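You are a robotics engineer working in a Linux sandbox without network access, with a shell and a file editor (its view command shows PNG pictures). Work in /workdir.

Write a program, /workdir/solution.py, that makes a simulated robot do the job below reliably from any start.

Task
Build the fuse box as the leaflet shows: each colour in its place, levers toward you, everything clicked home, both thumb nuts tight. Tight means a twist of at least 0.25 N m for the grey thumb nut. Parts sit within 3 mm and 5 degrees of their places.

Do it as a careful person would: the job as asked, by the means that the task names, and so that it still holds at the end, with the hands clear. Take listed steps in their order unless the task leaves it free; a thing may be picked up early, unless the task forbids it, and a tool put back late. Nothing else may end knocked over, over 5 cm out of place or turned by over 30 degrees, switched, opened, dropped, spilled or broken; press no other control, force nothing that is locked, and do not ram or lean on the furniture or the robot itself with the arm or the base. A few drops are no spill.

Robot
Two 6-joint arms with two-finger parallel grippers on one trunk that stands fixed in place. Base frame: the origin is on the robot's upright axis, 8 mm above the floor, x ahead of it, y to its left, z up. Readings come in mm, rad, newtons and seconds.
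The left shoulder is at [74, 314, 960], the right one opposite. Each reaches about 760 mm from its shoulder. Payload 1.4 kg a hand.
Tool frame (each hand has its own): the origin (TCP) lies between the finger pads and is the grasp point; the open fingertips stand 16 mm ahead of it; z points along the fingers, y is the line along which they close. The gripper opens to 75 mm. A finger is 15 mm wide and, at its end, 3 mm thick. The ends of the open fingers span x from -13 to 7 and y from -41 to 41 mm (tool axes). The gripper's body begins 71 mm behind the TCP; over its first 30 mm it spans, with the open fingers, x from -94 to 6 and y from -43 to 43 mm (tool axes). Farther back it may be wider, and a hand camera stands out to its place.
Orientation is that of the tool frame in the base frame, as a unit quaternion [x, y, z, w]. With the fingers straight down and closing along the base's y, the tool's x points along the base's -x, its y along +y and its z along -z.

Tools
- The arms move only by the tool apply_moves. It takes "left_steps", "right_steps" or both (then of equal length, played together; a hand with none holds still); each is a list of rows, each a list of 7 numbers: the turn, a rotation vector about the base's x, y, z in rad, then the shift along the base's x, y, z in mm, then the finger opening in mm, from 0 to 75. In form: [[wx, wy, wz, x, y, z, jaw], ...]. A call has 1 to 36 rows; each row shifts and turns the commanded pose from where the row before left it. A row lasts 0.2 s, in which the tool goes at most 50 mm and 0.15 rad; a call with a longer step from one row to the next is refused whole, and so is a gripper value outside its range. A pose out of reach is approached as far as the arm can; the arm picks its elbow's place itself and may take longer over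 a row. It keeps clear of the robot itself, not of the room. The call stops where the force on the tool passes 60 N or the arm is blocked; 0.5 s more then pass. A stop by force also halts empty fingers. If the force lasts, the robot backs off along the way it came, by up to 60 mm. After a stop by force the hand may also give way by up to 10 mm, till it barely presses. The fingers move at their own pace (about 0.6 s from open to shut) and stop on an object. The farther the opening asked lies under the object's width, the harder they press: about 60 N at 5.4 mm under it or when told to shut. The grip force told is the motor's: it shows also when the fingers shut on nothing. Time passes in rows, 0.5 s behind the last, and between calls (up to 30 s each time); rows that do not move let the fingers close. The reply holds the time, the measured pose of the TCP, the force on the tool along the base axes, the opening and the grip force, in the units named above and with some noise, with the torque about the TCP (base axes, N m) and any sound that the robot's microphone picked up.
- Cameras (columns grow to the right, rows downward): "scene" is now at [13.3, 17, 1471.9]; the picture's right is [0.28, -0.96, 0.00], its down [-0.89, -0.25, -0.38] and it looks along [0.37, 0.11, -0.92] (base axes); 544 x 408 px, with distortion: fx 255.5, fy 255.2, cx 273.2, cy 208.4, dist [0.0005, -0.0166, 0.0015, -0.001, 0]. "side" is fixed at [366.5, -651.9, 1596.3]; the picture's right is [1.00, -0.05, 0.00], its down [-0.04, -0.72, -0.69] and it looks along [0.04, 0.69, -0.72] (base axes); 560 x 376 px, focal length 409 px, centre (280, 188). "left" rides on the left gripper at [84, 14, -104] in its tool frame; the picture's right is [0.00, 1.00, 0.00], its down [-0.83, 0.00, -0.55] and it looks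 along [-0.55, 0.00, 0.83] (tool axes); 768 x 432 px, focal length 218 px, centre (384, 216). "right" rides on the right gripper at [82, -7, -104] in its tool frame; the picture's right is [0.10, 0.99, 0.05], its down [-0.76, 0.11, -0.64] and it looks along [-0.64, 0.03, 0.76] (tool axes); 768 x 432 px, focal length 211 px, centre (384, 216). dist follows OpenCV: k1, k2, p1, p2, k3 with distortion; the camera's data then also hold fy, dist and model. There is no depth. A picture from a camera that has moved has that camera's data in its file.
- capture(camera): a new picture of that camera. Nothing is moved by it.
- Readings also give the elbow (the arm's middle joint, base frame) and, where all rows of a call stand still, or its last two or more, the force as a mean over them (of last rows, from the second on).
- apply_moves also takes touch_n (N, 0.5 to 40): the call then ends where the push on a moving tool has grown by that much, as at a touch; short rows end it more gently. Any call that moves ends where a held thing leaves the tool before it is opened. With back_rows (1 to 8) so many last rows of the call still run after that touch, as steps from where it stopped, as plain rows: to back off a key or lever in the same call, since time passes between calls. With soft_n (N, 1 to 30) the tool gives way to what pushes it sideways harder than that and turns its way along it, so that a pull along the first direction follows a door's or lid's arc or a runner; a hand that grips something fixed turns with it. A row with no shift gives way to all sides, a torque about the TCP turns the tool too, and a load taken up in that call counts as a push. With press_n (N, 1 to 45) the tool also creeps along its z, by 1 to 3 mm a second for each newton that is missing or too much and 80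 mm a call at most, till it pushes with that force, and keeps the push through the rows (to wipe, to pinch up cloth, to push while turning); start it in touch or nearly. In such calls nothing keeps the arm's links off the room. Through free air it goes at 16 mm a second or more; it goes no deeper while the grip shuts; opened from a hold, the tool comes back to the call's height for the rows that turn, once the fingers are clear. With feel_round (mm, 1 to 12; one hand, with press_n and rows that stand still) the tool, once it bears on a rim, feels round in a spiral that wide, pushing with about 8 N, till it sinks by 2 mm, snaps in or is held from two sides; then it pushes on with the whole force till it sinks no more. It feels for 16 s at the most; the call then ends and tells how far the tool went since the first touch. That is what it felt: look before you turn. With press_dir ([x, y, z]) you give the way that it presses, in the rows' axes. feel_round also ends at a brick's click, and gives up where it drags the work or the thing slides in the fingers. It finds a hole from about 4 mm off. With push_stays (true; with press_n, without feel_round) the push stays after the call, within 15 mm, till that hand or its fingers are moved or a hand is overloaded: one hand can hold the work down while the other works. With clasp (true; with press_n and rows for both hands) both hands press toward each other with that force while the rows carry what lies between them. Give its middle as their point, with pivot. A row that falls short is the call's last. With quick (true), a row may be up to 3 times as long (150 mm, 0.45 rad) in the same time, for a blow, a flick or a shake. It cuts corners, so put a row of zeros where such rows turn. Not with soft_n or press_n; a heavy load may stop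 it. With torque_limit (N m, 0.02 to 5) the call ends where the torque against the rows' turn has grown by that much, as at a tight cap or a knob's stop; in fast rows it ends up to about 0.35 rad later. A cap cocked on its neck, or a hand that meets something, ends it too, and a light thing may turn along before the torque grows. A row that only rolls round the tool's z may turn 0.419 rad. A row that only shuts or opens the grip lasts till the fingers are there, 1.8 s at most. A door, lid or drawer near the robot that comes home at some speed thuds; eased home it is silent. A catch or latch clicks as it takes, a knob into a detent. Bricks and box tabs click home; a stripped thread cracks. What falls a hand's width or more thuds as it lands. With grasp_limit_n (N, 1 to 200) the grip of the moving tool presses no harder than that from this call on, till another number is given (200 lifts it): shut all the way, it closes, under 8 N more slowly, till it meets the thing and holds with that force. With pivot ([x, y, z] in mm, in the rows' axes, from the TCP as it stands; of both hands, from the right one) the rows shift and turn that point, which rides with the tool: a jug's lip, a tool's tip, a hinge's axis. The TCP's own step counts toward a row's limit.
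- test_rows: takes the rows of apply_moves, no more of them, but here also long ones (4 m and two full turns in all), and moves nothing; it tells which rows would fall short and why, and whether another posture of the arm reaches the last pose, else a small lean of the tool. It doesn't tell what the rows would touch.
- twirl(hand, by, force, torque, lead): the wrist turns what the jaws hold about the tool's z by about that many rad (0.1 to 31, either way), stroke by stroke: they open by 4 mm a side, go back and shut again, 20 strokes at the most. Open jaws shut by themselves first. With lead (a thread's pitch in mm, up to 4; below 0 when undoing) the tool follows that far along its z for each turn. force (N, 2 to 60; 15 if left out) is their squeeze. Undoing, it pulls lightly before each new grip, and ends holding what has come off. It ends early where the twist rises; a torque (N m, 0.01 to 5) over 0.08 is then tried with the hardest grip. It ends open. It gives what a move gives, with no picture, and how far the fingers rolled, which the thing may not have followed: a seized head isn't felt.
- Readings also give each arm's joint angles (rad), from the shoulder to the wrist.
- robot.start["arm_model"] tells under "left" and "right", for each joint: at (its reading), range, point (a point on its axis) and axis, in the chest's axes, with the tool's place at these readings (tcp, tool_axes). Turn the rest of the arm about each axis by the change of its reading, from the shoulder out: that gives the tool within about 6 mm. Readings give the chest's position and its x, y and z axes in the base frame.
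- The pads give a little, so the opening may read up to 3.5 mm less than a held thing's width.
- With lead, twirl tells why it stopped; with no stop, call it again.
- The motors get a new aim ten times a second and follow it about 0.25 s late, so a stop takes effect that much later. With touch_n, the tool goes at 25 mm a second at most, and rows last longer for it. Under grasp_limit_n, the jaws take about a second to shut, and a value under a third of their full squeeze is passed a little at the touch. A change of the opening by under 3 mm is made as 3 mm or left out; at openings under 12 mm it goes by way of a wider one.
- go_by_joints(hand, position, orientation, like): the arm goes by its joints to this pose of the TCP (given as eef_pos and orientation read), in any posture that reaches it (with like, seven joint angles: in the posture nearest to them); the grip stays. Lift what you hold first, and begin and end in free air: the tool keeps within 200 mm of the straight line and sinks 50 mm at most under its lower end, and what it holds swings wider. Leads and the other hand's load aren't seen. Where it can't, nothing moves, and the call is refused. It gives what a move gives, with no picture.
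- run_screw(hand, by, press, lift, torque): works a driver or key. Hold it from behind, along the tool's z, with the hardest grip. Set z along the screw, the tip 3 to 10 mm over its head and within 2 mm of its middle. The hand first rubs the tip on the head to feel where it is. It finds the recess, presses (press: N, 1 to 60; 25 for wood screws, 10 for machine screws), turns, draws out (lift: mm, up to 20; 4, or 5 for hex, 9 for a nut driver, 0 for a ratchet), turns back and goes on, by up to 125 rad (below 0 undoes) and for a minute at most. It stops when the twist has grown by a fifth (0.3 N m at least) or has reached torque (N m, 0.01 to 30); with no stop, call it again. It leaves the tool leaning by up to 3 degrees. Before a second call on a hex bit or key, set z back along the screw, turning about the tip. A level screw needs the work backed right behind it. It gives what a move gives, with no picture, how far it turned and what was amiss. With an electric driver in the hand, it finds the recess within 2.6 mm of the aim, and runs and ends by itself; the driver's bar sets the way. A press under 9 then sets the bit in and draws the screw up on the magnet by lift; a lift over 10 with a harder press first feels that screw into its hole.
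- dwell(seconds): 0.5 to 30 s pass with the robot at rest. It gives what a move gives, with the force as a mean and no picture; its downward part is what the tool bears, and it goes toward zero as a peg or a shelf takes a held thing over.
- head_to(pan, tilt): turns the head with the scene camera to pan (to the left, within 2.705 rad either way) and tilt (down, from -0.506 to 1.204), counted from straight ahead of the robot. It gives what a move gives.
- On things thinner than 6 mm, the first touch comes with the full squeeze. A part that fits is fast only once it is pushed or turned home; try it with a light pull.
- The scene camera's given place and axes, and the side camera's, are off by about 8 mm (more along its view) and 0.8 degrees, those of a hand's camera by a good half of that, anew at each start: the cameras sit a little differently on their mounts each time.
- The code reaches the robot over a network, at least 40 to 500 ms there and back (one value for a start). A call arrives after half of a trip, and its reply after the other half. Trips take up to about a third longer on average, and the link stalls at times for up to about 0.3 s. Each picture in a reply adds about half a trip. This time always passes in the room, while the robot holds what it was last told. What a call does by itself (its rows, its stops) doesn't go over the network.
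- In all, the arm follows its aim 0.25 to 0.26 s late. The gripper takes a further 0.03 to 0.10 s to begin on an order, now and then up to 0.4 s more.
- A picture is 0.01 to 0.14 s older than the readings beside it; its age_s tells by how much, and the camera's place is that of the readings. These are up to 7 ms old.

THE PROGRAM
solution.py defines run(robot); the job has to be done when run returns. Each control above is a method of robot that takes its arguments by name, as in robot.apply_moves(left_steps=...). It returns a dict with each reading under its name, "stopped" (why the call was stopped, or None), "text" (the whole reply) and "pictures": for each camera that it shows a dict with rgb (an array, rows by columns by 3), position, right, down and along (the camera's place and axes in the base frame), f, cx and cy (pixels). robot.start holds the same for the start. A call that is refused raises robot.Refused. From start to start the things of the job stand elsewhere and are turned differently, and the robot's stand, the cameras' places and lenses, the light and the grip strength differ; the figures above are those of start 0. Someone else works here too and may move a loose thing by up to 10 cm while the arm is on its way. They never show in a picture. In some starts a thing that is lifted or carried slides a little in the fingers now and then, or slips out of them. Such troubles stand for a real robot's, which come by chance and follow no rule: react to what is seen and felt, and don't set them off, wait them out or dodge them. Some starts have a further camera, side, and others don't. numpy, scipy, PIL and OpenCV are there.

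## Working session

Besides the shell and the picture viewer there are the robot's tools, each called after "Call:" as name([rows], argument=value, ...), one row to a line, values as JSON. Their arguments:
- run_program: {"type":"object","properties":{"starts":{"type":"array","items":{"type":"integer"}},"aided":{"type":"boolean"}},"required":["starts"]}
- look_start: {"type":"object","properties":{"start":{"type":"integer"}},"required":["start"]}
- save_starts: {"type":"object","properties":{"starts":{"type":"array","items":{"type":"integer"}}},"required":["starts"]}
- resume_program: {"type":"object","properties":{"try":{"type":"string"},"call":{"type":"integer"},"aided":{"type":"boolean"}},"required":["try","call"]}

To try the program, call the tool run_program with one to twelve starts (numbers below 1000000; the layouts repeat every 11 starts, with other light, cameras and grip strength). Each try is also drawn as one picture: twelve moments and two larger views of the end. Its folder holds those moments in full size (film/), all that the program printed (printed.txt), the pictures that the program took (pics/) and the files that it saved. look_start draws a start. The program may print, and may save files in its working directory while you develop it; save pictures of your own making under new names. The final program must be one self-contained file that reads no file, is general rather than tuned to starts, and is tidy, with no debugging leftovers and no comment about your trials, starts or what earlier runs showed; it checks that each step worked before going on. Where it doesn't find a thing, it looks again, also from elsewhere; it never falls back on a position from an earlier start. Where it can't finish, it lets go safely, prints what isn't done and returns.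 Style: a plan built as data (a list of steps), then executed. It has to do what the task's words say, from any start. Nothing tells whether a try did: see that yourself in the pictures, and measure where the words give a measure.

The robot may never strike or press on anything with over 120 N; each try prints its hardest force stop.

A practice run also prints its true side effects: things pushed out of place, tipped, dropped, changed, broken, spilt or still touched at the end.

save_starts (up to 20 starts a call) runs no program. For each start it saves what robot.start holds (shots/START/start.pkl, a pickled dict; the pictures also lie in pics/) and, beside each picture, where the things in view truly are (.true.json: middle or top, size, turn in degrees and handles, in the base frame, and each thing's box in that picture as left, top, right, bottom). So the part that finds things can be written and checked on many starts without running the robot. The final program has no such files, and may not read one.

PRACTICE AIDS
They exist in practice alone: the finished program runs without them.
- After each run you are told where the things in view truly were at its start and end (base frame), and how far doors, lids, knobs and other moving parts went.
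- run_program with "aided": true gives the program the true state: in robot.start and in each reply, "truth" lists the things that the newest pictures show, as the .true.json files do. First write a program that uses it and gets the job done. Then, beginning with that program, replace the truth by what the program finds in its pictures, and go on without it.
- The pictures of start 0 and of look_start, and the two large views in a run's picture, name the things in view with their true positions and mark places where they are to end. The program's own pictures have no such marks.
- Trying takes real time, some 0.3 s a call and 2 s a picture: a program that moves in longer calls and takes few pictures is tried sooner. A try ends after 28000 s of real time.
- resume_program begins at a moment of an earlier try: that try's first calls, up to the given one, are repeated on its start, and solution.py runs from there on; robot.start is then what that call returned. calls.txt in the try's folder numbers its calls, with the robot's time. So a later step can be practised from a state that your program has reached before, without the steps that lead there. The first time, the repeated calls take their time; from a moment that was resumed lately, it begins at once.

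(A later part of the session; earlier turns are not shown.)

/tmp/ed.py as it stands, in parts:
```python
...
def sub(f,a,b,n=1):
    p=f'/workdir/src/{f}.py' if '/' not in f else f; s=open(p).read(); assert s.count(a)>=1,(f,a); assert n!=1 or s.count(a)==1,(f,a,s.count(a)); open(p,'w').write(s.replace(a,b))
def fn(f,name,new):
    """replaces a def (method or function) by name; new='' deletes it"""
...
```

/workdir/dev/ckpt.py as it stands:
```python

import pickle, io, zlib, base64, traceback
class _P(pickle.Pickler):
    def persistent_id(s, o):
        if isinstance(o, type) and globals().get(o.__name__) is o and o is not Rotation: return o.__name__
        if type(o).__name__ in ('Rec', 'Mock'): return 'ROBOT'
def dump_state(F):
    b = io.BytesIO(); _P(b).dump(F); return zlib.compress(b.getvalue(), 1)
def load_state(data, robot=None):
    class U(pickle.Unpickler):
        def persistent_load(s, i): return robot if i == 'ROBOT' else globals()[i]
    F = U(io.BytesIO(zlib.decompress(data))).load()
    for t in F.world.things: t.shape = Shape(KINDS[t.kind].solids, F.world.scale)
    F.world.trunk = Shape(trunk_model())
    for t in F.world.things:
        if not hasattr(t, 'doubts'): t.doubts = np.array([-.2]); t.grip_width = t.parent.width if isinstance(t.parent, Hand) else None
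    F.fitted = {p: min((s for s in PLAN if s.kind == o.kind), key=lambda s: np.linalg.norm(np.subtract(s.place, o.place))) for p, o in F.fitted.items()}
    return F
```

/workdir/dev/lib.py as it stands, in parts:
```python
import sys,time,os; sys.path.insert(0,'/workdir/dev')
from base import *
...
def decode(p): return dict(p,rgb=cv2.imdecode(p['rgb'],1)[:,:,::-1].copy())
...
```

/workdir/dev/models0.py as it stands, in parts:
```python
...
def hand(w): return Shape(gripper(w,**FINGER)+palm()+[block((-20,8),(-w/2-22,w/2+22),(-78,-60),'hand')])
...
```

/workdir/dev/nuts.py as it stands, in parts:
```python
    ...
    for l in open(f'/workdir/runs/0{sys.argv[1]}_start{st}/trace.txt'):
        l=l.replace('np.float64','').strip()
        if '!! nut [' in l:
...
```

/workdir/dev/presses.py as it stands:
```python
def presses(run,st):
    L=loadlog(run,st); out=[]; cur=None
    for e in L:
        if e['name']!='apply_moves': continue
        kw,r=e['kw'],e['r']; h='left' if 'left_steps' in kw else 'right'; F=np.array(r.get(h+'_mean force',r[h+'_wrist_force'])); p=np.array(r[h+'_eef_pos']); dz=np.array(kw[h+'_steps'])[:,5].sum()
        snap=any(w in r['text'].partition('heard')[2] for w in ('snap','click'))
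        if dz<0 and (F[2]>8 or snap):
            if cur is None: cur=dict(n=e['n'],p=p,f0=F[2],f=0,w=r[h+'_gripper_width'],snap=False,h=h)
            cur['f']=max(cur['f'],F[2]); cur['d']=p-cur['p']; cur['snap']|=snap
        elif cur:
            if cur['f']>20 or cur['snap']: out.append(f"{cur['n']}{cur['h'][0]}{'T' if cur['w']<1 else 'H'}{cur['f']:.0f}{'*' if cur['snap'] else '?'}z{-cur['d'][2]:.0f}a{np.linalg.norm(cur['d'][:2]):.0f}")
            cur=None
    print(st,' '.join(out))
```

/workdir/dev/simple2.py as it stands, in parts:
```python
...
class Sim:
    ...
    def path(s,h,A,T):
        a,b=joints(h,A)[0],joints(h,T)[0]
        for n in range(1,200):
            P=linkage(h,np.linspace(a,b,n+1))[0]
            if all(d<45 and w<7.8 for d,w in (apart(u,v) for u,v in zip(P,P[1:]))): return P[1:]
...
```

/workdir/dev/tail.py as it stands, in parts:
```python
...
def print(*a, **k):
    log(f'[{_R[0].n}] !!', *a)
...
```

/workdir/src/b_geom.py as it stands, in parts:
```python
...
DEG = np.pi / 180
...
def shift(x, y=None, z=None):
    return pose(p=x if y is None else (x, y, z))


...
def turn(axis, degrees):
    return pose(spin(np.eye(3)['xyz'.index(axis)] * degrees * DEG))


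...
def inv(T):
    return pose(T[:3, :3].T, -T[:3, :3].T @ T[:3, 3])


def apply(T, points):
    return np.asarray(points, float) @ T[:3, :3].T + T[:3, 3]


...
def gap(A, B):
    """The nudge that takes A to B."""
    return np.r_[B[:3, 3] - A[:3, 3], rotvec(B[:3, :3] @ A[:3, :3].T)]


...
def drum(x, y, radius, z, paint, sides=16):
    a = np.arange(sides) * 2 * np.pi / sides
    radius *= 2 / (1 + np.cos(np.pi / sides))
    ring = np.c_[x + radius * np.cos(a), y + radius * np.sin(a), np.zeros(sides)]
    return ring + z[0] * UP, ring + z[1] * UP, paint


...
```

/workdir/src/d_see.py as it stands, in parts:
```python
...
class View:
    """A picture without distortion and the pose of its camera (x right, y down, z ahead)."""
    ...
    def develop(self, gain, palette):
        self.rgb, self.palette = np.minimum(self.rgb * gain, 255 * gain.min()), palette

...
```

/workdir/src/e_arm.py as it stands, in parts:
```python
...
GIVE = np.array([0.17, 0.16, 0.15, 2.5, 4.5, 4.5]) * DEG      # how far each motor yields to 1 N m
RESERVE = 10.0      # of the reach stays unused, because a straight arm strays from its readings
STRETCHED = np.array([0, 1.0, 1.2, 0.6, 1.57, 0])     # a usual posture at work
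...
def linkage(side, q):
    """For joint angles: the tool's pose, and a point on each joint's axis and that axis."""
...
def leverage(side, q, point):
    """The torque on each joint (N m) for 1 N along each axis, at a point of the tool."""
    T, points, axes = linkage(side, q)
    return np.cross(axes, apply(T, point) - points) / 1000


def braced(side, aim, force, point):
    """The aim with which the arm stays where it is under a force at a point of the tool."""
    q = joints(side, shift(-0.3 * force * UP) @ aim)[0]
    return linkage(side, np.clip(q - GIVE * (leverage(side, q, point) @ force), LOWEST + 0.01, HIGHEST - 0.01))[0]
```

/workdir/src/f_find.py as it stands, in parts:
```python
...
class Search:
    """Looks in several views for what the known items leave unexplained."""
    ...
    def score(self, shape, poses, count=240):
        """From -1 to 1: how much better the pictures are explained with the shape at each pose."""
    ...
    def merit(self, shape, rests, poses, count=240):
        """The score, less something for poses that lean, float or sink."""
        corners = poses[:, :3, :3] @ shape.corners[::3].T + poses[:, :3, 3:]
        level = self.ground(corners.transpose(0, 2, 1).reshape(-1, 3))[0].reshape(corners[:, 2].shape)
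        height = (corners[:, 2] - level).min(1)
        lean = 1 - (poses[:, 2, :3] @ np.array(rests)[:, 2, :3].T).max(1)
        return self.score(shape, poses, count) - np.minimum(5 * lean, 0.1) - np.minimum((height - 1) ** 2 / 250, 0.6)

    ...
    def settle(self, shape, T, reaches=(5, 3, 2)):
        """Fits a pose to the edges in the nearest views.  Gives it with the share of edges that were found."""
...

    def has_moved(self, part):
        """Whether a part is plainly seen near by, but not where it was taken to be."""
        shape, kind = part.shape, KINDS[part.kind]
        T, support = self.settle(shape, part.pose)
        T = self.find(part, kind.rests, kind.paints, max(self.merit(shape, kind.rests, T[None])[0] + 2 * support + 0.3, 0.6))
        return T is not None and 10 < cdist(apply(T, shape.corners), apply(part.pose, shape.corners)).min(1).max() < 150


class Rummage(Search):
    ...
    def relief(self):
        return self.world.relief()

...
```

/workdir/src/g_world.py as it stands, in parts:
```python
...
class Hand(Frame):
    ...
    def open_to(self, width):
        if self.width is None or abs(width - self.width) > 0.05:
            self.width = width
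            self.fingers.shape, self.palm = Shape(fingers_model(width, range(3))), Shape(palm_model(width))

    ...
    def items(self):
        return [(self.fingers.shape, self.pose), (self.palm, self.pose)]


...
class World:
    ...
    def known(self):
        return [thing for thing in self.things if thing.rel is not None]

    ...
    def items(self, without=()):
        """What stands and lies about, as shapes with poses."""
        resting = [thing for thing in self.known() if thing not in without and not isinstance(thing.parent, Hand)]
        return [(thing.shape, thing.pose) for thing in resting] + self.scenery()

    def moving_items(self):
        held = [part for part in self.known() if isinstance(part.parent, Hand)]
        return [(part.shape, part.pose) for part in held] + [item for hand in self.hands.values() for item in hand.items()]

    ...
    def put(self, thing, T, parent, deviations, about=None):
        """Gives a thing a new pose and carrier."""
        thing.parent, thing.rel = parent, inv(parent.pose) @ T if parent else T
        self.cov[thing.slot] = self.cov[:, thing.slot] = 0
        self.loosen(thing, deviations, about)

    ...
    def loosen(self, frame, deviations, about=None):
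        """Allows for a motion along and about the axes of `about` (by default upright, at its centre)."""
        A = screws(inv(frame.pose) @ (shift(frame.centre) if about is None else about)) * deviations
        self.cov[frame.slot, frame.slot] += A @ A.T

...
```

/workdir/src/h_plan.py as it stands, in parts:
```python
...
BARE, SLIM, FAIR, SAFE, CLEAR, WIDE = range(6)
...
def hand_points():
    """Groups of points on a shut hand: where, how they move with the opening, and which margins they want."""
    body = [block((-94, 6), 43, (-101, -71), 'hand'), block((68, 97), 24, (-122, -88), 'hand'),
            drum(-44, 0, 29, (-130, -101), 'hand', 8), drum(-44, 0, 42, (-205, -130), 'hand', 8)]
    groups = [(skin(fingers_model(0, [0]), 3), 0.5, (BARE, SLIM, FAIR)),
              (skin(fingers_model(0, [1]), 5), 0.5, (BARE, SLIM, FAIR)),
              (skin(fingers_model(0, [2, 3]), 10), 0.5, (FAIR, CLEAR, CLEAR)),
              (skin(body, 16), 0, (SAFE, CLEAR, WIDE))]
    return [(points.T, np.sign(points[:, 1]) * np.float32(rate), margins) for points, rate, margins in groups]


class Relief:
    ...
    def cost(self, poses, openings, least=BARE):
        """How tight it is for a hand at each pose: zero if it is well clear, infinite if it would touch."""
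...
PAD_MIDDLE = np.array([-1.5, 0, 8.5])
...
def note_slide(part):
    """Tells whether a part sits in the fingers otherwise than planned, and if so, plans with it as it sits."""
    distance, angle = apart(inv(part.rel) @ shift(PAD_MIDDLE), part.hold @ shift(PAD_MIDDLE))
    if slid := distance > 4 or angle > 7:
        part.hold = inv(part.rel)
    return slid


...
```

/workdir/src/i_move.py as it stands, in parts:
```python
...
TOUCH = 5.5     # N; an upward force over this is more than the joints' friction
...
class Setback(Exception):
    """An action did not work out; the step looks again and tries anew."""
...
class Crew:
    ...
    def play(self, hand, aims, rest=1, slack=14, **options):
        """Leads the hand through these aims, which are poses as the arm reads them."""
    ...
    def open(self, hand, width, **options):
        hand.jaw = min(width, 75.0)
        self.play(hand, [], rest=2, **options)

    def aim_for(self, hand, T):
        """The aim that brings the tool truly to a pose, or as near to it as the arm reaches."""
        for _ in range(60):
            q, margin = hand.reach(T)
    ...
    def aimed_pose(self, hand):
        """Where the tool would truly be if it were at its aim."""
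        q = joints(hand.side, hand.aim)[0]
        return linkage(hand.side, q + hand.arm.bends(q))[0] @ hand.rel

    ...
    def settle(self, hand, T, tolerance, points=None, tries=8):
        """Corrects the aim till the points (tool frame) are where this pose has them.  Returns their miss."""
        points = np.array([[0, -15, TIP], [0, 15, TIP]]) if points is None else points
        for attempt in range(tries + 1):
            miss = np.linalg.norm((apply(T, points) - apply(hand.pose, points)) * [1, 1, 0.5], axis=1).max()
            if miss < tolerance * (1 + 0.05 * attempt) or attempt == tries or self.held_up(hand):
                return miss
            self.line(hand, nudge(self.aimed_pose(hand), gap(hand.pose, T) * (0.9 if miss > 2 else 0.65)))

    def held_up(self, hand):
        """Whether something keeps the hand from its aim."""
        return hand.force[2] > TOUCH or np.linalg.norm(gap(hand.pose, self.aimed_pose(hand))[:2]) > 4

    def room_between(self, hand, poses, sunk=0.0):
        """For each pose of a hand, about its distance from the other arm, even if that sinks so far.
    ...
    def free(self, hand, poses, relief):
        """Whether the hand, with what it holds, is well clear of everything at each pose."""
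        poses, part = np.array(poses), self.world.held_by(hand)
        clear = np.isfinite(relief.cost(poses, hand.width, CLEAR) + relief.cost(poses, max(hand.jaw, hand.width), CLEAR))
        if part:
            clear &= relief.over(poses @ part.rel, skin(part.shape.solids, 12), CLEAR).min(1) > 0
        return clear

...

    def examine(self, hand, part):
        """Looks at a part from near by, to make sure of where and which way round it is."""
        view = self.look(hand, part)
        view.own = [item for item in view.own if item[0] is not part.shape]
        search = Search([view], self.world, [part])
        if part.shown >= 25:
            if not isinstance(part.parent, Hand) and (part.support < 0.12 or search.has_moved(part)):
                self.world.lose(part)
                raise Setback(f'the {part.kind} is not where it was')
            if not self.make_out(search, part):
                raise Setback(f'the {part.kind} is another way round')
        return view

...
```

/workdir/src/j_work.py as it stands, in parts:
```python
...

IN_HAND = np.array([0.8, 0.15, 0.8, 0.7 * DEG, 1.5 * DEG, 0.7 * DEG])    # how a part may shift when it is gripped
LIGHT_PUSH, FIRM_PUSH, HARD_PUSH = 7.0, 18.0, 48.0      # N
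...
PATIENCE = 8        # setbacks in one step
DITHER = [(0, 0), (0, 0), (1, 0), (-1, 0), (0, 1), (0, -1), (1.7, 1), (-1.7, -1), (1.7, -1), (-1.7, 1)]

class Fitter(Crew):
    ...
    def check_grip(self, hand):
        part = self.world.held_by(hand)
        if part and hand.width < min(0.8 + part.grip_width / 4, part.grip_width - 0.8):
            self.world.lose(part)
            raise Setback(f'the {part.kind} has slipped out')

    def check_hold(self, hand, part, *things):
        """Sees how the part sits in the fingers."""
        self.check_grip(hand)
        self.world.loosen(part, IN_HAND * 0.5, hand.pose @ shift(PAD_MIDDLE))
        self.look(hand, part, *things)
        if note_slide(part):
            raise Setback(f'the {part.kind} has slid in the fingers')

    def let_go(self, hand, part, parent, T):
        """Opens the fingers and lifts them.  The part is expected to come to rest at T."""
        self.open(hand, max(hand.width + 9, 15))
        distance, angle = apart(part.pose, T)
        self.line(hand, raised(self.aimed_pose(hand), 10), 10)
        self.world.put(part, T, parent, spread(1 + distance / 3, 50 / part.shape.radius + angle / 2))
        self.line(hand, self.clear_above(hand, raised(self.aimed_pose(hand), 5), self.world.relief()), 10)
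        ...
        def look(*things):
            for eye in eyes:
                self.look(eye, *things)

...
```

```bash
cd /workdir && ./q "
L=loadlog(25,33)
D={e['n']:e for e in L}
for n in (260,261,265,266,267,268,269):
    e=D[n]
    if e['name']=='capture': continue
    T=reading_pose(e['r'],'left'); q=joints('left',T)[0]; P=linkage('left',q)[1]
    print(n,extra_text(e['r'])[:60],'z axis',T[:3,2].round(2),'x axis',T[:3,0].round(2),'elbow',P[2].round(),'fore',P[3].round(),'wrist',P[4].round(),np.degrees(q).round())
e=D[262]; T=e['hands']['left'][0]; P=linkage('left',joints('left',T)[0])[1]; print(P[2:5].round())
print([(k,T[:3,3].round().tolist()) for k,T,*_ in e['things']])
show(L,[262],win=None,s=1,mode='side',cols=2)
print(D[260]['r']['text'][-600:])
"; grep -n "def trunk_model" -A8 src/c_models.py; grep -n "def table_model" -A6 src/c_models.py; ls runs/025_start33/film | head -20
```

```text
260 the left forearm leant on something, up to 57 N | hardest pr z axis [ 0.19 -0.89 -0.42] x axis [ 0.04 -0.42  0.91] elbow [ 244.  373. 1155.] fore [295. 393. 908.] wrist [272. 384. 838.] [ 22.  43. 139.  18. 154. -65.]
261 hardest press of base, trunk or arm so far: 55 N z axis [ 0.16 -0.91 -0.38] x axis [ 0.15 -0.35  0.92] elbow [ 256.  379. 1142.] fore [291. 394. 892.] wrist [259. 381. 827.] [ 22.  47. 139.  23. 155. -65.]
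265 the left forearm leant on something, up to 5 N | hardest pre z axis [ 0.18 -0.91 -0.37] x axis [ 0.12 -0.35  0.93] elbow [ 258.  379. 1140.] fore [293. 393. 891.] wrist [265. 382. 824.] [ 22.  47. 138.  19. 156. -67.]
266 the left forearm leant on something, up to 13 N | hardest pr z axis [ 0.19 -0.91 -0.36] x axis [ 0.12 -0.34  0.93] elbow [ 259.  379. 1138.] fore [293. 393. 889.] wrist [265. 381. 822.] [ 22.  47. 138.  19. 157. -67.]
267 hardest press of base, trunk or arm so far: 55 N z axis [ 0.19 -0.92 -0.35] x axis [ 0.12 -0.34  0.93] elbow [ 260.  380. 1138.] fore [293. 393. 888.] wrist [264. 382. 821.] [ 22.  48. 138.  19. 157. -66.]
268 hardest press of base, trunk or arm so far: 55 N z axis [ 0.19 -0.92 -0.35] x axis [ 0.13 -0.33  0.94] elbow [ 261.  380. 1136.] fore [293. 393. 886.] wrist [264. 381. 819.] [ 22.  48. 138.  19. 158. -66.]
269 hardest press of base, trunk or arm so far: 55 N z axis [ 0.19 -0.92 -0.36] x axis [ 0.12 -0.34  0.93] elbow [ 259.  379. 1139.] fore [292. 392. 889.] wrist [264. 381. 822.] [ 22.  47. 138.  19. 157. -67.]
[[ 257.  380. 1141.]
 [ 290.  393.  891.]
 [ 263.  382.  823.]]
[('board', [478.0, 183.0, 739.0]), ('base', [478.0, 183.0, 739.0]), ('cover', [637.0, -71.0, 736.0]), ('strip', [522.0, -80.0, 736.0]), ('blue', [367.0, 382.0, 736.0]), ('blue', [398.0, 326.0, 736.0]), ('blue', [481.0, 379.0, 736.0]), ('red', [344.0, 527.0, 735.0]), ('red', [468.0, 448.0, 736.0]), ('yellow', [454.0, 523.0, 736.0]), ('yellow', [341.0, 484.0, 736.0]), ('green', [463.0, 410.0, 736.0]), ('orange', [364.0, 432.0, 736.0]), ('blue busbar', [603.0, 364.0, 739.0]), ('brown busbar', [612.0, 223.0, 747.0]), ('earth bar', [418.0, 169.0, 756.0]), ('grommet', [546.0, 243.0, 744.0]), ('grommet', [566.0, 159.0, 744.0]), ('switch', [300.0, 199.0, 729.0]),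 ('nut', [574.0, 464.0, 735.0]), ('nut', [608.0, 107.0, 736.0])]
0.02, -0.01]
right_gripper_width: 15.0
right_grasp_force: 0.0
right_joint angles: [-0.904, 0.227, 0.0, 1.621, 1.393, 1.552, 0.061]
right_elbow: [109.2, -362.0, 1217.0]
left joints allow a turn about the tool's z of: [3.491, -0.873]
the left forearm leant on something, up to 57 N
chest position: [0.1, -0.0, 960.0]
chest axes: [[1.0, 0.0, 0.0], [0.0, 1.0, 0.0], [0.0, 0.0, 1.0]]
head pan, tilt: [0.356, 1.037]
hardest press of base, trunk or arm so far: 55 N
stops so far: 1
stopped in row 35 (left hand): the arm was blocked (forearm on something outside); the commanded pose is now the measured one
33:def trunk_model():
34-    return [block((-200, 180), 420, (700, 905), 'unknown'), block((0, 130), 230, (800, 1500), 'unknown')]
35-
36-
37-def board_model():
38-    holders = [block((k * 53.5, k * 68.2), (y + j * 1.9, y + j * 5.3), (BOARD_Z, 7.9), 'oak')
39-               for k in (-1, 1) for j in (-1, 1) for y in (133.5, 183.6)]
40-    return [block(BOARD_X, BOARD_Y, (TABLE_Z, BOARD_Z), 'wood'), block(139.9, 96.1, (BOARD_Z, -1.8), 'mat')] + holders
41-
24:def table_model():
25-    outline = np.array([[-640, -360, 0], [565, -360, 0], [565, 85, 0], [190, 420, 0], [-640, 420, 0]], float)
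26-    return [(outline - 30 * UP, outline + TABLE_Z * UP, 'table')]
27-
28-
29-def leaflet_model(half, paint):
30-    return moved(turn('x', -30), [block(half, (0, 2), (0, 1.414 * half), paint)])
00_0s.png
01_53s.png
02_136s.png
03_225s.png
04_358s.png
05_558s.png
06_771s.png
07_1003s.png
08_1238s.png
09_1531s.png
10_1885s.png
11_2246s.png
```

```bash
cd /workdir && ./q "
L=loadlog(25,33)
D={e['n']:e for e in L}
e=D[260]; print(list(e['r'].get('pictures',{})))
for n in (260,265,266):
    P=D[n]['r'].get('pictures',{})
    print(n,list(P))
ims=[cv2.imread('runs/025_start33/film/%s'%f)[:,:,::-1] for f in ('04_358s.png','05_558s.png')]
print(ims[0].shape, [ (n,D[n]['r'].get('clock')) for n in (259,260,266)])
sheet(ims,2,'a')
"; ls runs/025_start33/pics | head
```

```text
[]
260 []
265 []
266 []
(400, 640, 3) [(259, None), (260, 470.8), (266, 479.7)]
000_left.json
000_left.png
000_right.json
000_right.png
000_scene.json
000_scene.png
000_side.json
000_side.png
004_scene.json
004_scene.png
```

View /workdir/v/a.png

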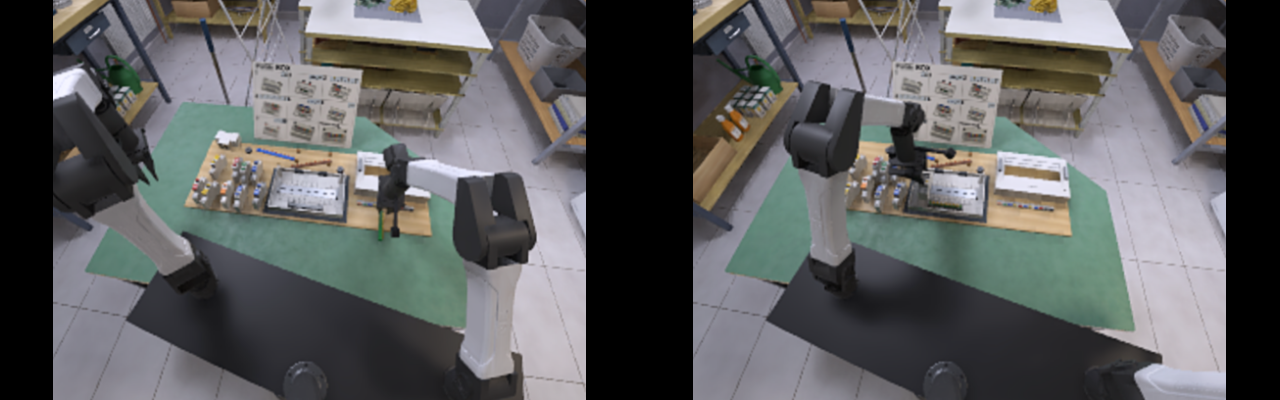

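```bash
cd /workdir && ./q "
L=loadlog(25,33)
D={e['n']:e for e in L}
F=ck(25,33,260); W=F.world; h=W.hands['left']
for n in (260,261,264,265,266,267,268):
    h.read(D[n]['r']); q=h.arm.q; T,P,A=linkage('left',q+h.arm.bends(q)); w=P[4]; hinge=A[4]; up=unit(P[3]-P[4]); ac=np.cross(hinge,up)
    out=[]
    for t in W.known():
        if t.kind in ROW:
            pts=apply(t.pose,skin(t.shape.solids,3))-w; d=np.linalg.norm(pts,axis=1); k=d.argmin()
            if d[k]<110: out.append((t.kind,round(d[k]),(np.array([hinge,up,ac])@pts[k]).round().tolist()))
    print(n,w.round(),hinge.round(2),out)
print([ (t['name'],t['centre'],t['yaw'],t['tilt']) for t in D[262]['r']['truth'] if t['centre'][0]<420 and t['centre'][1]>300])
for nm in ('blue','orange'): moves([e for e in L if e['n']<330],nm)
"
```

```text
260 [276. 388. 837.] [-0.89 -0.36  0.26] [('blue', 75, [-54.0, -47.0, -23.0]), ('yellow', 105, [-80.0, -18.0, 66.0]), ('orange', 80, [-67.0, -43.0, 4.0])]
261 [264. 384. 825.] [-0.85 -0.35  0.39] [('blue', 75, [-67.0, -22.0, -25.0]), ('yellow', 108, [-79.0, -17.0, 72.0]), ('orange', 81, [-79.0, -17.0, 2.0])]
264 [267. 384. 824.] [-0.88 -0.36  0.33] [('blue', 72, [-62.0, -27.0, -23.0]), ('yellow', 107, [-74.0, -23.0, 74.0]), ('orange', 78, [-75.0, -23.0, 4.0])]
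265 [269. 385. 822.] [-0.87 -0.36  0.34] [('blue', 69, [-60.0, -25.0, -24.0]), ('yellow', 105, [-71.0, -21.0, 74.0]), ('orange', 75, [-72.0, -21.0, 3.0])]
266 [269. 385. 820.] [-0.87 -0.35  0.34] [('blue', 68, [-59.0, -23.0, -23.0]), ('blue', 109, [-69.0, -19.0, -83.0]), ('yellow', 104, [-71.0, -19.0, 74.0]), ('orange', 74, [-72.0, -19.0, 4.0])]
267 [269. 385. 819.] [-0.87 -0.36  0.35] [('blue', 67, [-59.0, -22.0, -24.0]), ('blue', 109, [-69.0, -18.0, -83.0]), ('yellow', 104, [-71.0, -17.0, 74.0]), ('orange', 74, [-72.0, -17.0, 3.0])]
268 [268. 385. 817.] [-0.87 -0.35  0.35] [('blue', 67, [-59.0, -20.0, -24.0]), ('blue', 109, [-69.0, -16.0, -83.0]), ('yellow', 104, [-71.0, -15.0, 74.0]), ('orange', 74, [-72.0, -15.0, 3.0])]
[('twenty amp breaker', [334.0, 525.0, 776.0], 100.0, 0), ('sixteen amp breaker', [385.0, 324.0, 776.0], 95.0, 0), ('sixteen amp breaker', [354.0, 379.0, 776.0], -81.0, 0), ('ten amp breaker', [330.0, 482.0, 776.0], 88.0, 0), ('night rate contactor', [367.0, 437.0, 775.0], 106.0, 0)]
3 [588.0, 359.0, 744.0] 92.0 90 [741.0, 747.0]
```

```bash
cd /workdir && python3 -c "
import cv2
a=cv2.imread('start0/pics/000_side.png'); print(a.shape)
a=cv2.imread('runs/025_start33/pics/000_side.png')
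cv2.imwrite('v/a.png',cv2.resize(a,None,fx=2.2,fy=2.2,interpolation=cv2.INTER_CUBIC))
"
```

```text
(376, 560, 3)
```

View /workdir/v/a.png

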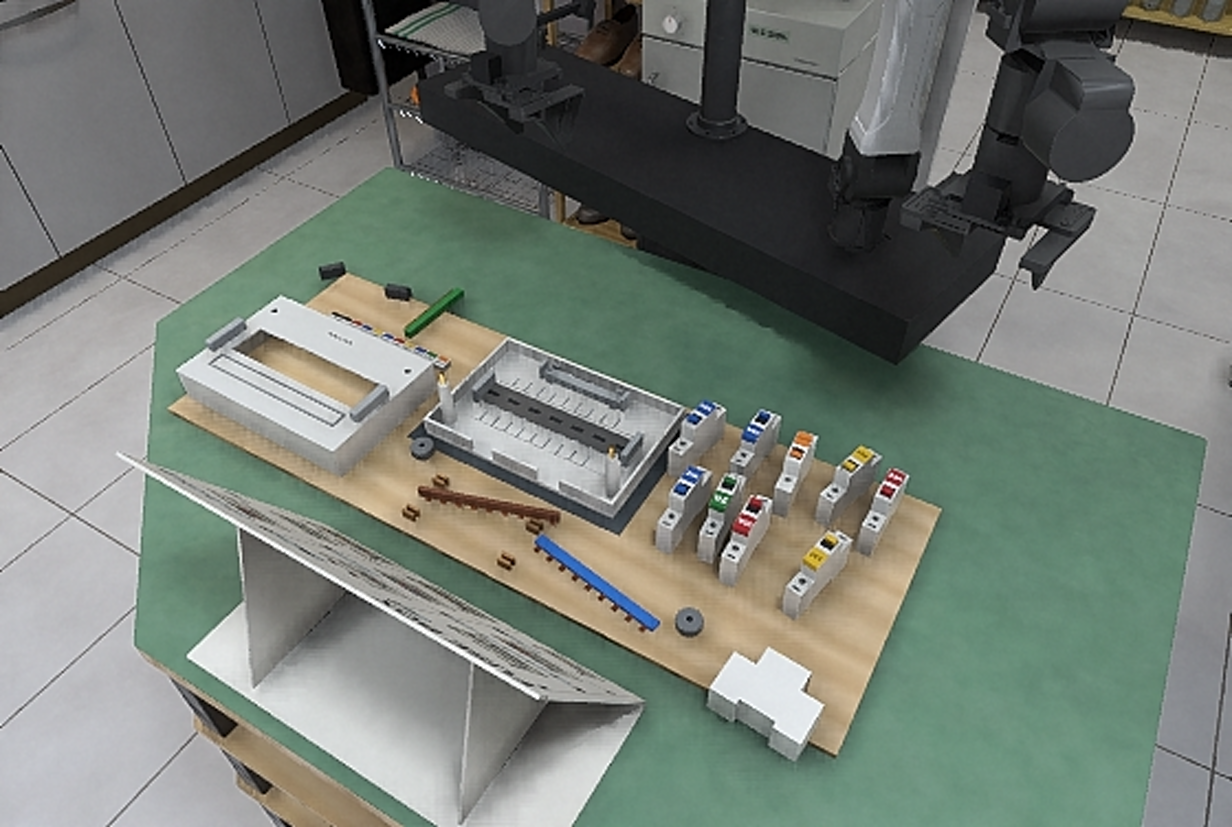

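```bash
cd /workdir && cat dev/ed.py && cat > /tmp/e1.py <<'EOF'
import sys; sys.path.insert(0,'/workdir/dev')
from ed import *
sub('h_plan', "drum(-44, 0, 29, (-130, -101), 'hand', 8), drum(-44, 0, 42, (-205, -130), 'hand', 8)]", "drum(-44, 0, 29, (-130, -101), 'hand', 8), drum(-52, 0, 80, (-202, -132), 'hand', 8)]")
sub('f_find', "max(self.merit(shape, kind.rests, T[None])[0] + 2 * support + 0.3, 0.6)", "max(self.score(shape, T[None])[0] + 2 * support + 0.3, 0.6)")
sub('i_move', """        hand.jaw = min(width, 75.0)
        self.play(hand, [], rest=2, **options)
""", """        hand.jaw = min(width, 75.0)
        try:
            self.play(hand, [], rest=2, **options)
        except Setback:     # the jolt of the fingers can end a call
            self.play(hand, [], rest=2, **options)
""")
sub('i_move', """        for attempt in range(tries + 1):
            miss = np.linalg.norm((apply(T, points) - apply(hand.pose, points)) * [1, 1, 0.5], axis=1).max()
            if miss < tolerance * (1 + 0.05 * attempt) or attempt == tries or self.held_up(hand):
""", """        lags = []
        for attempt in range(tries + 1):
            miss = np.linalg.norm((apply(T, points) - apply(hand.pose, points)) * [1, 1, 0.5], axis=1).max()
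            lags.append(np.linalg.norm(gap(hand.pose, self.aimed_pose(hand))[:2]))
            held_up = hand.force[2] > TOUCH or lags[-1] > lags[0] + 3.5
            if miss < tolerance * (1 + 0.05 * attempt) or attempt == tries or held_up:
""")
sub('i_move', '''    def held_up(self, hand):
        """Whether something keeps the hand from its aim."""
        return hand.force[2] > TOUCH or np.linalg.norm(gap(hand.pose, self.aimed_pose(hand))[:2]) > 4

''', '')
sub('i_move', """        clear = np.isfinite(relief.cost(poses, hand.width, CLEAR) + relief.cost(poses, max(hand.jaw, hand.width), CLEAR))
""", """        widths = [hand.width] if part else np.linspace(0, max(hand.jaw, hand.width), 3)
        clear = np.isfinite(sum(relief.cost(poses, width, CLEAR) for width in widths))
""")
EOF
python3 /tmp/e1.py; grep -n "held_up" src/*.py; cat src/c2_kinds.py; sed -n 1,23p src/c_models.py
```

```text
import re
def sub(f,a,b,n=1):
    p=f'/workdir/src/{f}.py' if '/' not in f else f; s=open(p).read(); assert s.count(a)>=1,(f,a); assert n!=1 or s.count(a)==1,(f,a,s.count(a)); open(p,'w').write(s.replace(a,b))
def fn(f,name,new):
    """replaces a def (method or function) by name; new='' deletes it"""
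    p=f'/workdir/src/{f}.py' if '/' not in f else f; L=open(p).read().split('\n')
    i=[k for k,l in enumerate(L) if re.match(r'\s*(def|class) '+name+r'\b',l)]; assert len(i)==1,(name,i); i=i[0]
    ind=len(L[i])-len(L[i].lstrip()); j=i+1
    while j<len(L) and (not L[j].strip() or len(L[j])-len(L[j].lstrip())>ind): j+=1
    if new:
        while not L[j-1].strip(): j-=1
    open(p,'w').write('\n'.join(L[:i]+(new.strip('\n').split('\n') if new else [])+L[j:]))
src/i_move.py:107:            held_up = hand.force[2] > TOUCH or lags[-1] > lags[0] + 3.5
src/i_move.py:108:            if miss < tolerance * (1 + 0.05 * attempt) or attempt == tries or held_up:


@dataclass
class Patch:
    """A box on a part whose two sides along `axis` can be pinched."""
    axis: str
    x: object
    y: object
    z: object
    cost: float = 0.0
    skews: str = ''         # an axis about which the fingers may be askew at first, as the part will follow
    fussy: float = 0.0      # the cost of coming at it diagonally


@dataclass
class Kind:
    solids: list
    count: int = 1
    paints: tuple = ()      # the colours that it is sought by
    rests: tuple = ()       # the ways in which it can lie, upright first
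    twins: tuple = ()       # the turns that leave it as it was
    patches: tuple = ()
    heft: float = 0.01      # cost for each mm that it is held off its middle
    lays: tuple = ()        # the ways in which it is safely laid down, if not all of them
    drag: float = 3.0       # the cost of sliding it, which is high if it tips easily
    slants: int = 24        # from how many directions a patch may be approached

    @cached_property
    def look_alikes(self):
        """The turns about its middle that change it, but leave it in about the same space."""
        shape, found = Shape(self.solids), [np.eye(4)]
        size = shape.high - shape.low
        for R in Rotation.create_group('O').as_matrix():
            known = any(np.allclose((T @ twin)[:3, :3], R, atol=1e-6) for T in found for twin in self.twins)
            if not known and abs(abs(R @ size) - size).max() < 14:
                found.append(shift(shape.middle) @ pose(R) @ shift(-shape.middle))
        return found[1:]

    def unlikeliness(self, T):
        """Log odds against a pose: things seldom lie on their heads."""
        return 0.5 * (max((T @ twin)[2, 2] for twin in self.twins) < -0.7)


UPRIGHT = (np.eye(4),)
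HALF_TURN = UPRIGHT + (turn('z', 180),)
ROLLED = UPRIGHT + (turn('x', 90), turn('x', 180))


def device_kind(solids, count, paint, half, slants=24):
    patches = [Patch('y', half, 21.6, (42.6, 64)), Patch('x', half, 21.6, (40, 64), 0.5),
               Patch('x', half, 43.5, (5, 42.6), 1)]
    patches += [Patch('z', half, (k * 21.6, k * 43.5), (0, 42.6), 1) for k in (-1, 1)]
    return Kind(solids, count, (paint,), UPRIGHT + (turn('y', 90), turn('y', -90)), UPRIGHT, patches, 0.02, (), 12, slants)


def busbar_kind(colour):
    teeth = np.arange(-4, 5) * PITCH
    patches = [Patch('y', 78.1, 2.8, (0, 11), 0, 'x')]
    patches += [Patch('z', (x - 6, x + 6), 2.8, (-7.7, 11), 1, 'y', 8) for x in teeth[[0, 1, 7, 8]]]
    return Kind(busbar_model(colour), 1, (colour,), ROLLED, HALF_TURN, patches, lays=(turn('x', 90), turn('x', -90)))


KINDS = {
    'board': Kind(board_model()),
    'base': Kind(base_model()),
    'cover': Kind(cover_model(), 1, ('white',), UPRIGHT, UPRIGHT,
                  [Patch('x', (k * 108.8, k * 119.4), (-37.4, 13.3), (42.9, 57)) for k in (-1, 1)], 0.03),
    'strip': Kind(strip_model(), 1, ('red', 'yellow'), ROLLED[:2] + (turn('x', -90),), UPRIGHT,
                  [Patch('y', 95.7, 7.7, (0, 9.8)), Patch('y', 95.7, 7.7, (3, 9.8)), Patch('z', 95.7, 7.7, (0, 9.8))]),
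    **{colour: device_kind(breaker_model(colour, top), ROW.count(colour), colour, 8.35)
       for colour, top in dict(blue=69.6, red=70.6, yellow=68.6, green=67.6, orange=66.7).items()},
    'blue busbar': busbar_kind('blue'),
    'brown busbar': busbar_kind('brown'),
    'earth bar': Kind(earth_model(), 1, ('fir',), ROLLED, HALF_TURN,
                      [Patch('y', 53, 5.5, (0, 10.7)), Patch('z', 48.4, 5.5, (0, 15))]),
    'grommet': Kind(grommet_model(), 2, ('black',), ROLLED[:2],
                    HALF_TURN + tuple(shift(0, 0, 16.2) @ turn(axis, 180) for axis in 'xy'),
                    [Patch(axis, 17.2, 5.6, (0, 16.2), cost) for axis, cost in dict(y=0, x=1.5, z=1).items()], drag=12),
    'switch': device_kind(switch_model(), 1, 'white', 17, 48),
    'nut': Kind(nut_model(), 2, ('slate',), ROLLED + (turn('x', 50),), tuple(turn('z', a) for a in range(0, 360, 15)),
                [Patch('y', 5, 13, (6.3, 17))], 0.1, ROLLED[:2], 20, 90),
}


# --------------------------------------------------------------------------------------------
# Models.  Each part is given as it stands in the finished box: x to the right, y away, z up.
# --------------------------------------------------------------------------------------------

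PAINTS = dict(
    unknown=(130, 130, 130), white=(214, 214, 212), table=(104, 126, 107), wood=(182, 161, 131),
    oak=(125, 92, 66), mat=(58, 60, 64), steel=(172, 175, 183), grey=(162, 165, 171),
    slate=(122, 126, 132), ink=(75, 74, 72), black=(56, 57, 58), hand=(65, 64, 62),
    brass=(185, 162, 90), copper=(165, 105, 70), brown=(114, 78, 63), red=(180, 76, 78),
    blue=(80, 112, 178), yellow=(210, 180, 72), green=(78, 132, 84), orange=(218, 130, 76),
    fir=(54, 101, 56), bronze=(138, 105, 46), zinc=(165, 166, 170), hole=(22, 22, 22))
PAINT = {name: number for number, name in enumerate(PAINTS)}
FICKLE = [PAINT[name] for name in ('brass', 'steel', 'bronze', 'zinc', 'hole')]      # their colours tell nothing

ROW = ['red', 'blue', 'yellow', 'blue', 'red', 'yellow', 'blue', 'green', 'orange']
PITCH = 17.4
BOARD_X, BOARD_Y, BOARD_Z, TABLE_Z = 415.2, (-106, 202.2), -2.8, -11.1
STUD_X, STUD_Y, STUD_TOP = 108.3, 55.85, 78.3
EARTH_Y, STRIP_Y = -61.0, -45.2
```

```bash
cd /workdir && cat > /tmp/e2.py <<'EOF'
import sys; sys.path.insert(0,'/workdir/dev')
from ed import *
sub('e_arm', """RESERVE = 10.0 """, """FLEX = np.array([0, 0.03, 0.08, 0.07, 0.43, 0]) * DEG         # and each joint beyond what the motor reads
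RESERVE = 10.0 """)
sub('e_arm', '''def braced(side''', '''def flexed(side, q, force, point):
    """Where a point of the tool is when a force acts on it."""
    return apply(linkage(side, q + FLEX * (leverage(side, q, point) @ force))[0], point)


def braced(side''')
sub('j_work', "IN_HAND = np.array([0.8, 0.15, 0.8, 0.7 * DEG, 1.5 * DEG, 0.7 * DEG])", "IN_HAND = np.array([0.8, 0.15, 0.8, 0.7 * DEG, 1.0 * DEG, 0.7 * DEG])")
sub('j_work', "DITHER = [(0, 0), (0, 0), (1, 0), (-1, 0), (0, 1), (0, -1), (1.7, 1), (-1.7, -1), (1.7, -1), (-1.7, 1)]",
"""DITHER = [(0, 0, 0.7), (0, 0, 2.5), (1, 0, -1), (-1, 0, 1), (0, 1, 4), (0, -1, 0), (1.7, 1, -2.5), (-1.7, -1, 2.5),
          (1.7, -1, 0), (-1.7, 1, 0)]       # mm to the right, mm away, and degrees of lean to the right""")
fn('j_work','check_hold','''
    def check_hold(self, hand, part, *things):
        """Sees how the part sits in the fingers."""
        world, pads = self.world, hand.pose @ shift(PAD_MIDDLE)
        self.check_grip(hand)
        world.loosen(part, IN_HAND * 0.5, pads)
        view = self.look(hand, part, *things)
        if part.shown >= 25 and not part.seen:
            T, support = self.search_for(part, view).swung(part, pads)
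            if support > 0.25:
                world.put(part, T, hand, 2 * IN_HAND, pads)
        if note_slide(part):
            raise Setback(f'the {part.kind} has slid in the fingers')
''')
sub('i_move', """        view = self.look(hand, part)
        view.own = [item for item in view.own if item[0] is not part.shape]
        search = Search([view], self.world, [part])
""", """        view = self.look(hand, part)
        search = self.search_for(part, view)
""")
sub('i_move', '''    def examine(self''', '''    def search_for(self, part, view):
        view.own = [item for item in view.own if item[0] is not part.shape]
        return Search([view], self.world, [part])

    def examine(self''')
sub('f_find', '''    def has_moved(self''', '''    def swung(self, part, pads):
        """The best pose for a part that may have swung round between the pads, and the share of its edges found."""
        slides = np.array([shift(x, 0, z) for x in range(-15, 16, 5) for z in range(-15, 16, 5)])
        poses = np.vstack([pads @ turn('y', angle) @ slides @ inv(pads) @ part.pose for angle in range(-120, 121, 4)])
        poses = poses[np.argsort(-self.score(part.shape, poses))[:24:3]]
        return max((self.settle(part.shape, T, (10, 6, 3, 2)) for T in poses), key=lambda pair: pair[1])

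    def has_moved(self''')
EOF
python3 /tmp/e2.py; ./q "
L=loadlog(25,43)
print([(e['n'],e['kw']['camera'][0],[(k,n,round(u,2),h) for k,T,n,u,h in e['things'] if h]) for e in L if 'things' in e and any(h and u<0.16 and n>=25 and h==e['kw']['camera'] for k,T,n,u,h in e['things'])])
" | sed 's/np.float64//g'; ls runs/025_start43 | grep ck | tail -32 | tr '\n' ' '
```

```text
[(645, 'l', [('blue', 211, (0.01), 'left')]), (662, 'l', [('blue', 167, (0.0), 'left')]), (664, 'l', [('blue', 167, (0.0), 'left')]), (667, 'l', [('blue', 202, (0.02), 'left')]), (681, 'l', [('blue', 167, (0.0), 'left')]), (683, 'l', [('blue', 167, (0.0), 'left')]), (686, 'l', [('blue', 210, (0.03), 'left')]), (701, 'l', [('blue', 160, (0.02), 'left')]), (704, 'l', [('blue', 160, (0.01), 'left')]), (707, 'l', [('blue', 208, (0.04), 'left')]), (718, 'l', [('blue', 160, (0.02), 'left')]), (721, 'l', [('blue', 162, (0.01), 'left')]), (724, 'l', [('blue', 202, (0.03), 'left')]), (739, 'l', [('blue', 161, (0.03), 'left')]), (742, 'l', [('blue', 161, (0.04), 'left')]), (745, 'l', [('blue', 201, (0.04), 'left')]), (759, 'l', [('blue', 157, (0.04), 'left')]), (763, 'l', [('blue', 159, (0.04), 'left')]), (766, 'l', [('blue', 205, (0.04), 'left')]), (781, 'l', [('blue', 157, (0.05), 'left')]), (785, 'l', [('blue', 161, (0.05), 'left')]), (789, 'l', [('blue', 232, (0.03), 'left')])]
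ck0094_fit.bin ck0119_pick.bin ck0132_fit.bin ck0160_pick.bin ck0172_lay.bin ck0185_pick.bin ck0200_fit.bin ck0207_fit.bin ck0249_push_home.bin ck0266_pick.bin ck0278_fit.bin ck0320_pick.bin ck0334_fit.bin ck0375_pick.bin ck0388_fit.bin ck0426_pick.bin ck0438_fit.bin ck0475_pick.bin ck0486_fit.bin ck0522_pick.bin ck0532_fit.bin ck0576_pick.bin ck0592_fit.bin ck0641_fit.bin ck0643_fit.bin ck0664_fit.bin ck0683_fit.bin ck0704_fit.bin ck0721_fit.bin ck0742_fit.bin ck0763_fit.bin ck0785_lay.bin 
```

```bash
cd /workdir && cat >> dev/lib.py <<'EOF'
def restore(F,e):
    """sets a checkpointed crew to the estimates of a capture entry; gives hand and view"""
    W=F.world; h=W.hands[e['kw']['camera']]
    v=View(decode(e['r']['pictures'][h.side])); v.develop(h.gain,h.palette); v.pose=e['cam']
    for s,(T,w) in e['hands'].items():
        H=W.hands[s]; H.open_to(w); H.rel=inv(H.arm.pose)@T
    for t,(k,T,n,u,_) in zip(W.known(),e['things']):
        assert t.kind==k; t.rel=inv(t.parent.pose)@T if t.parent else T; t.shown,t.support=n,u
    v.own=W.moving_items()
    return h,v
EOF
./q "
L=loadlog(25,43); D={e['n']:e for e in L}
for c,n in ((643,645),(664,667),(683,686),(742,745)):
    F=ck(25,43,c); h,v=restore(F,D[n]); p=F.world.held_by(h); t=time.time()
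    T,s=F.search_for(p,v).swung(p,h.pose@shift(PAD_MIDDLE))
    print(n,fmt(inv(p.pose)@T),round(s,2),apply(T,p.shape.middle).round(),np.degrees(np.arccos(T[2,2])).round(),[(t['centre'],t['tilt']) for t in D[n]['r']['truth'] if 'sixteen' in t['name'] and t['tilt']>10],round(time.time()-t,1))
L=loadlog(25,33); D={e['n']:e for e in L}
F=ck(25,33,1282); h,v=restore(F,D[1294]); p=max([p for p in F.world.parts if p.kind=='nut'],key=lambda p:p.centre[2])
S=F.search_for(p,v); print(S.has_moved(p),S.rivals(p)[1],p.doubts,F.in_place(p,PLAN[17]))
"
```

```text
645 [-55.1, -0.1, 58.2] [1.4, 76.1, 1.6] 0.4 [484.  -9. 903.] 76.0 [([493.0, -7.0, 900.0], 76)] 0.6
667 [-55.9, 0.0, 63.0] [1.4, 80.4, 1.4] 0.42 [490. -11. 903.] 80.0 [([494.0, -7.0, 902.0], 81)] 0.3
686 [-56.0, -0.0, 63.6] [1.4, 81.1, 1.3] 0.46 [485.  -8. 905.] 81.0 [([488.0, -4.0, 905.0], 82)] 0.3
745 [-56.3, -0.1, 66.2] [1.2, 83.3, 1.2] 0.44 [489. -10. 907.] 83.0 [([492.0, -6.0, 907.0], 84)] 0.3
False [-0.025  0.617  0.288  0.37  -0.516] [-1.    -0.883 -1.    -0.816 -1.   ] True
```

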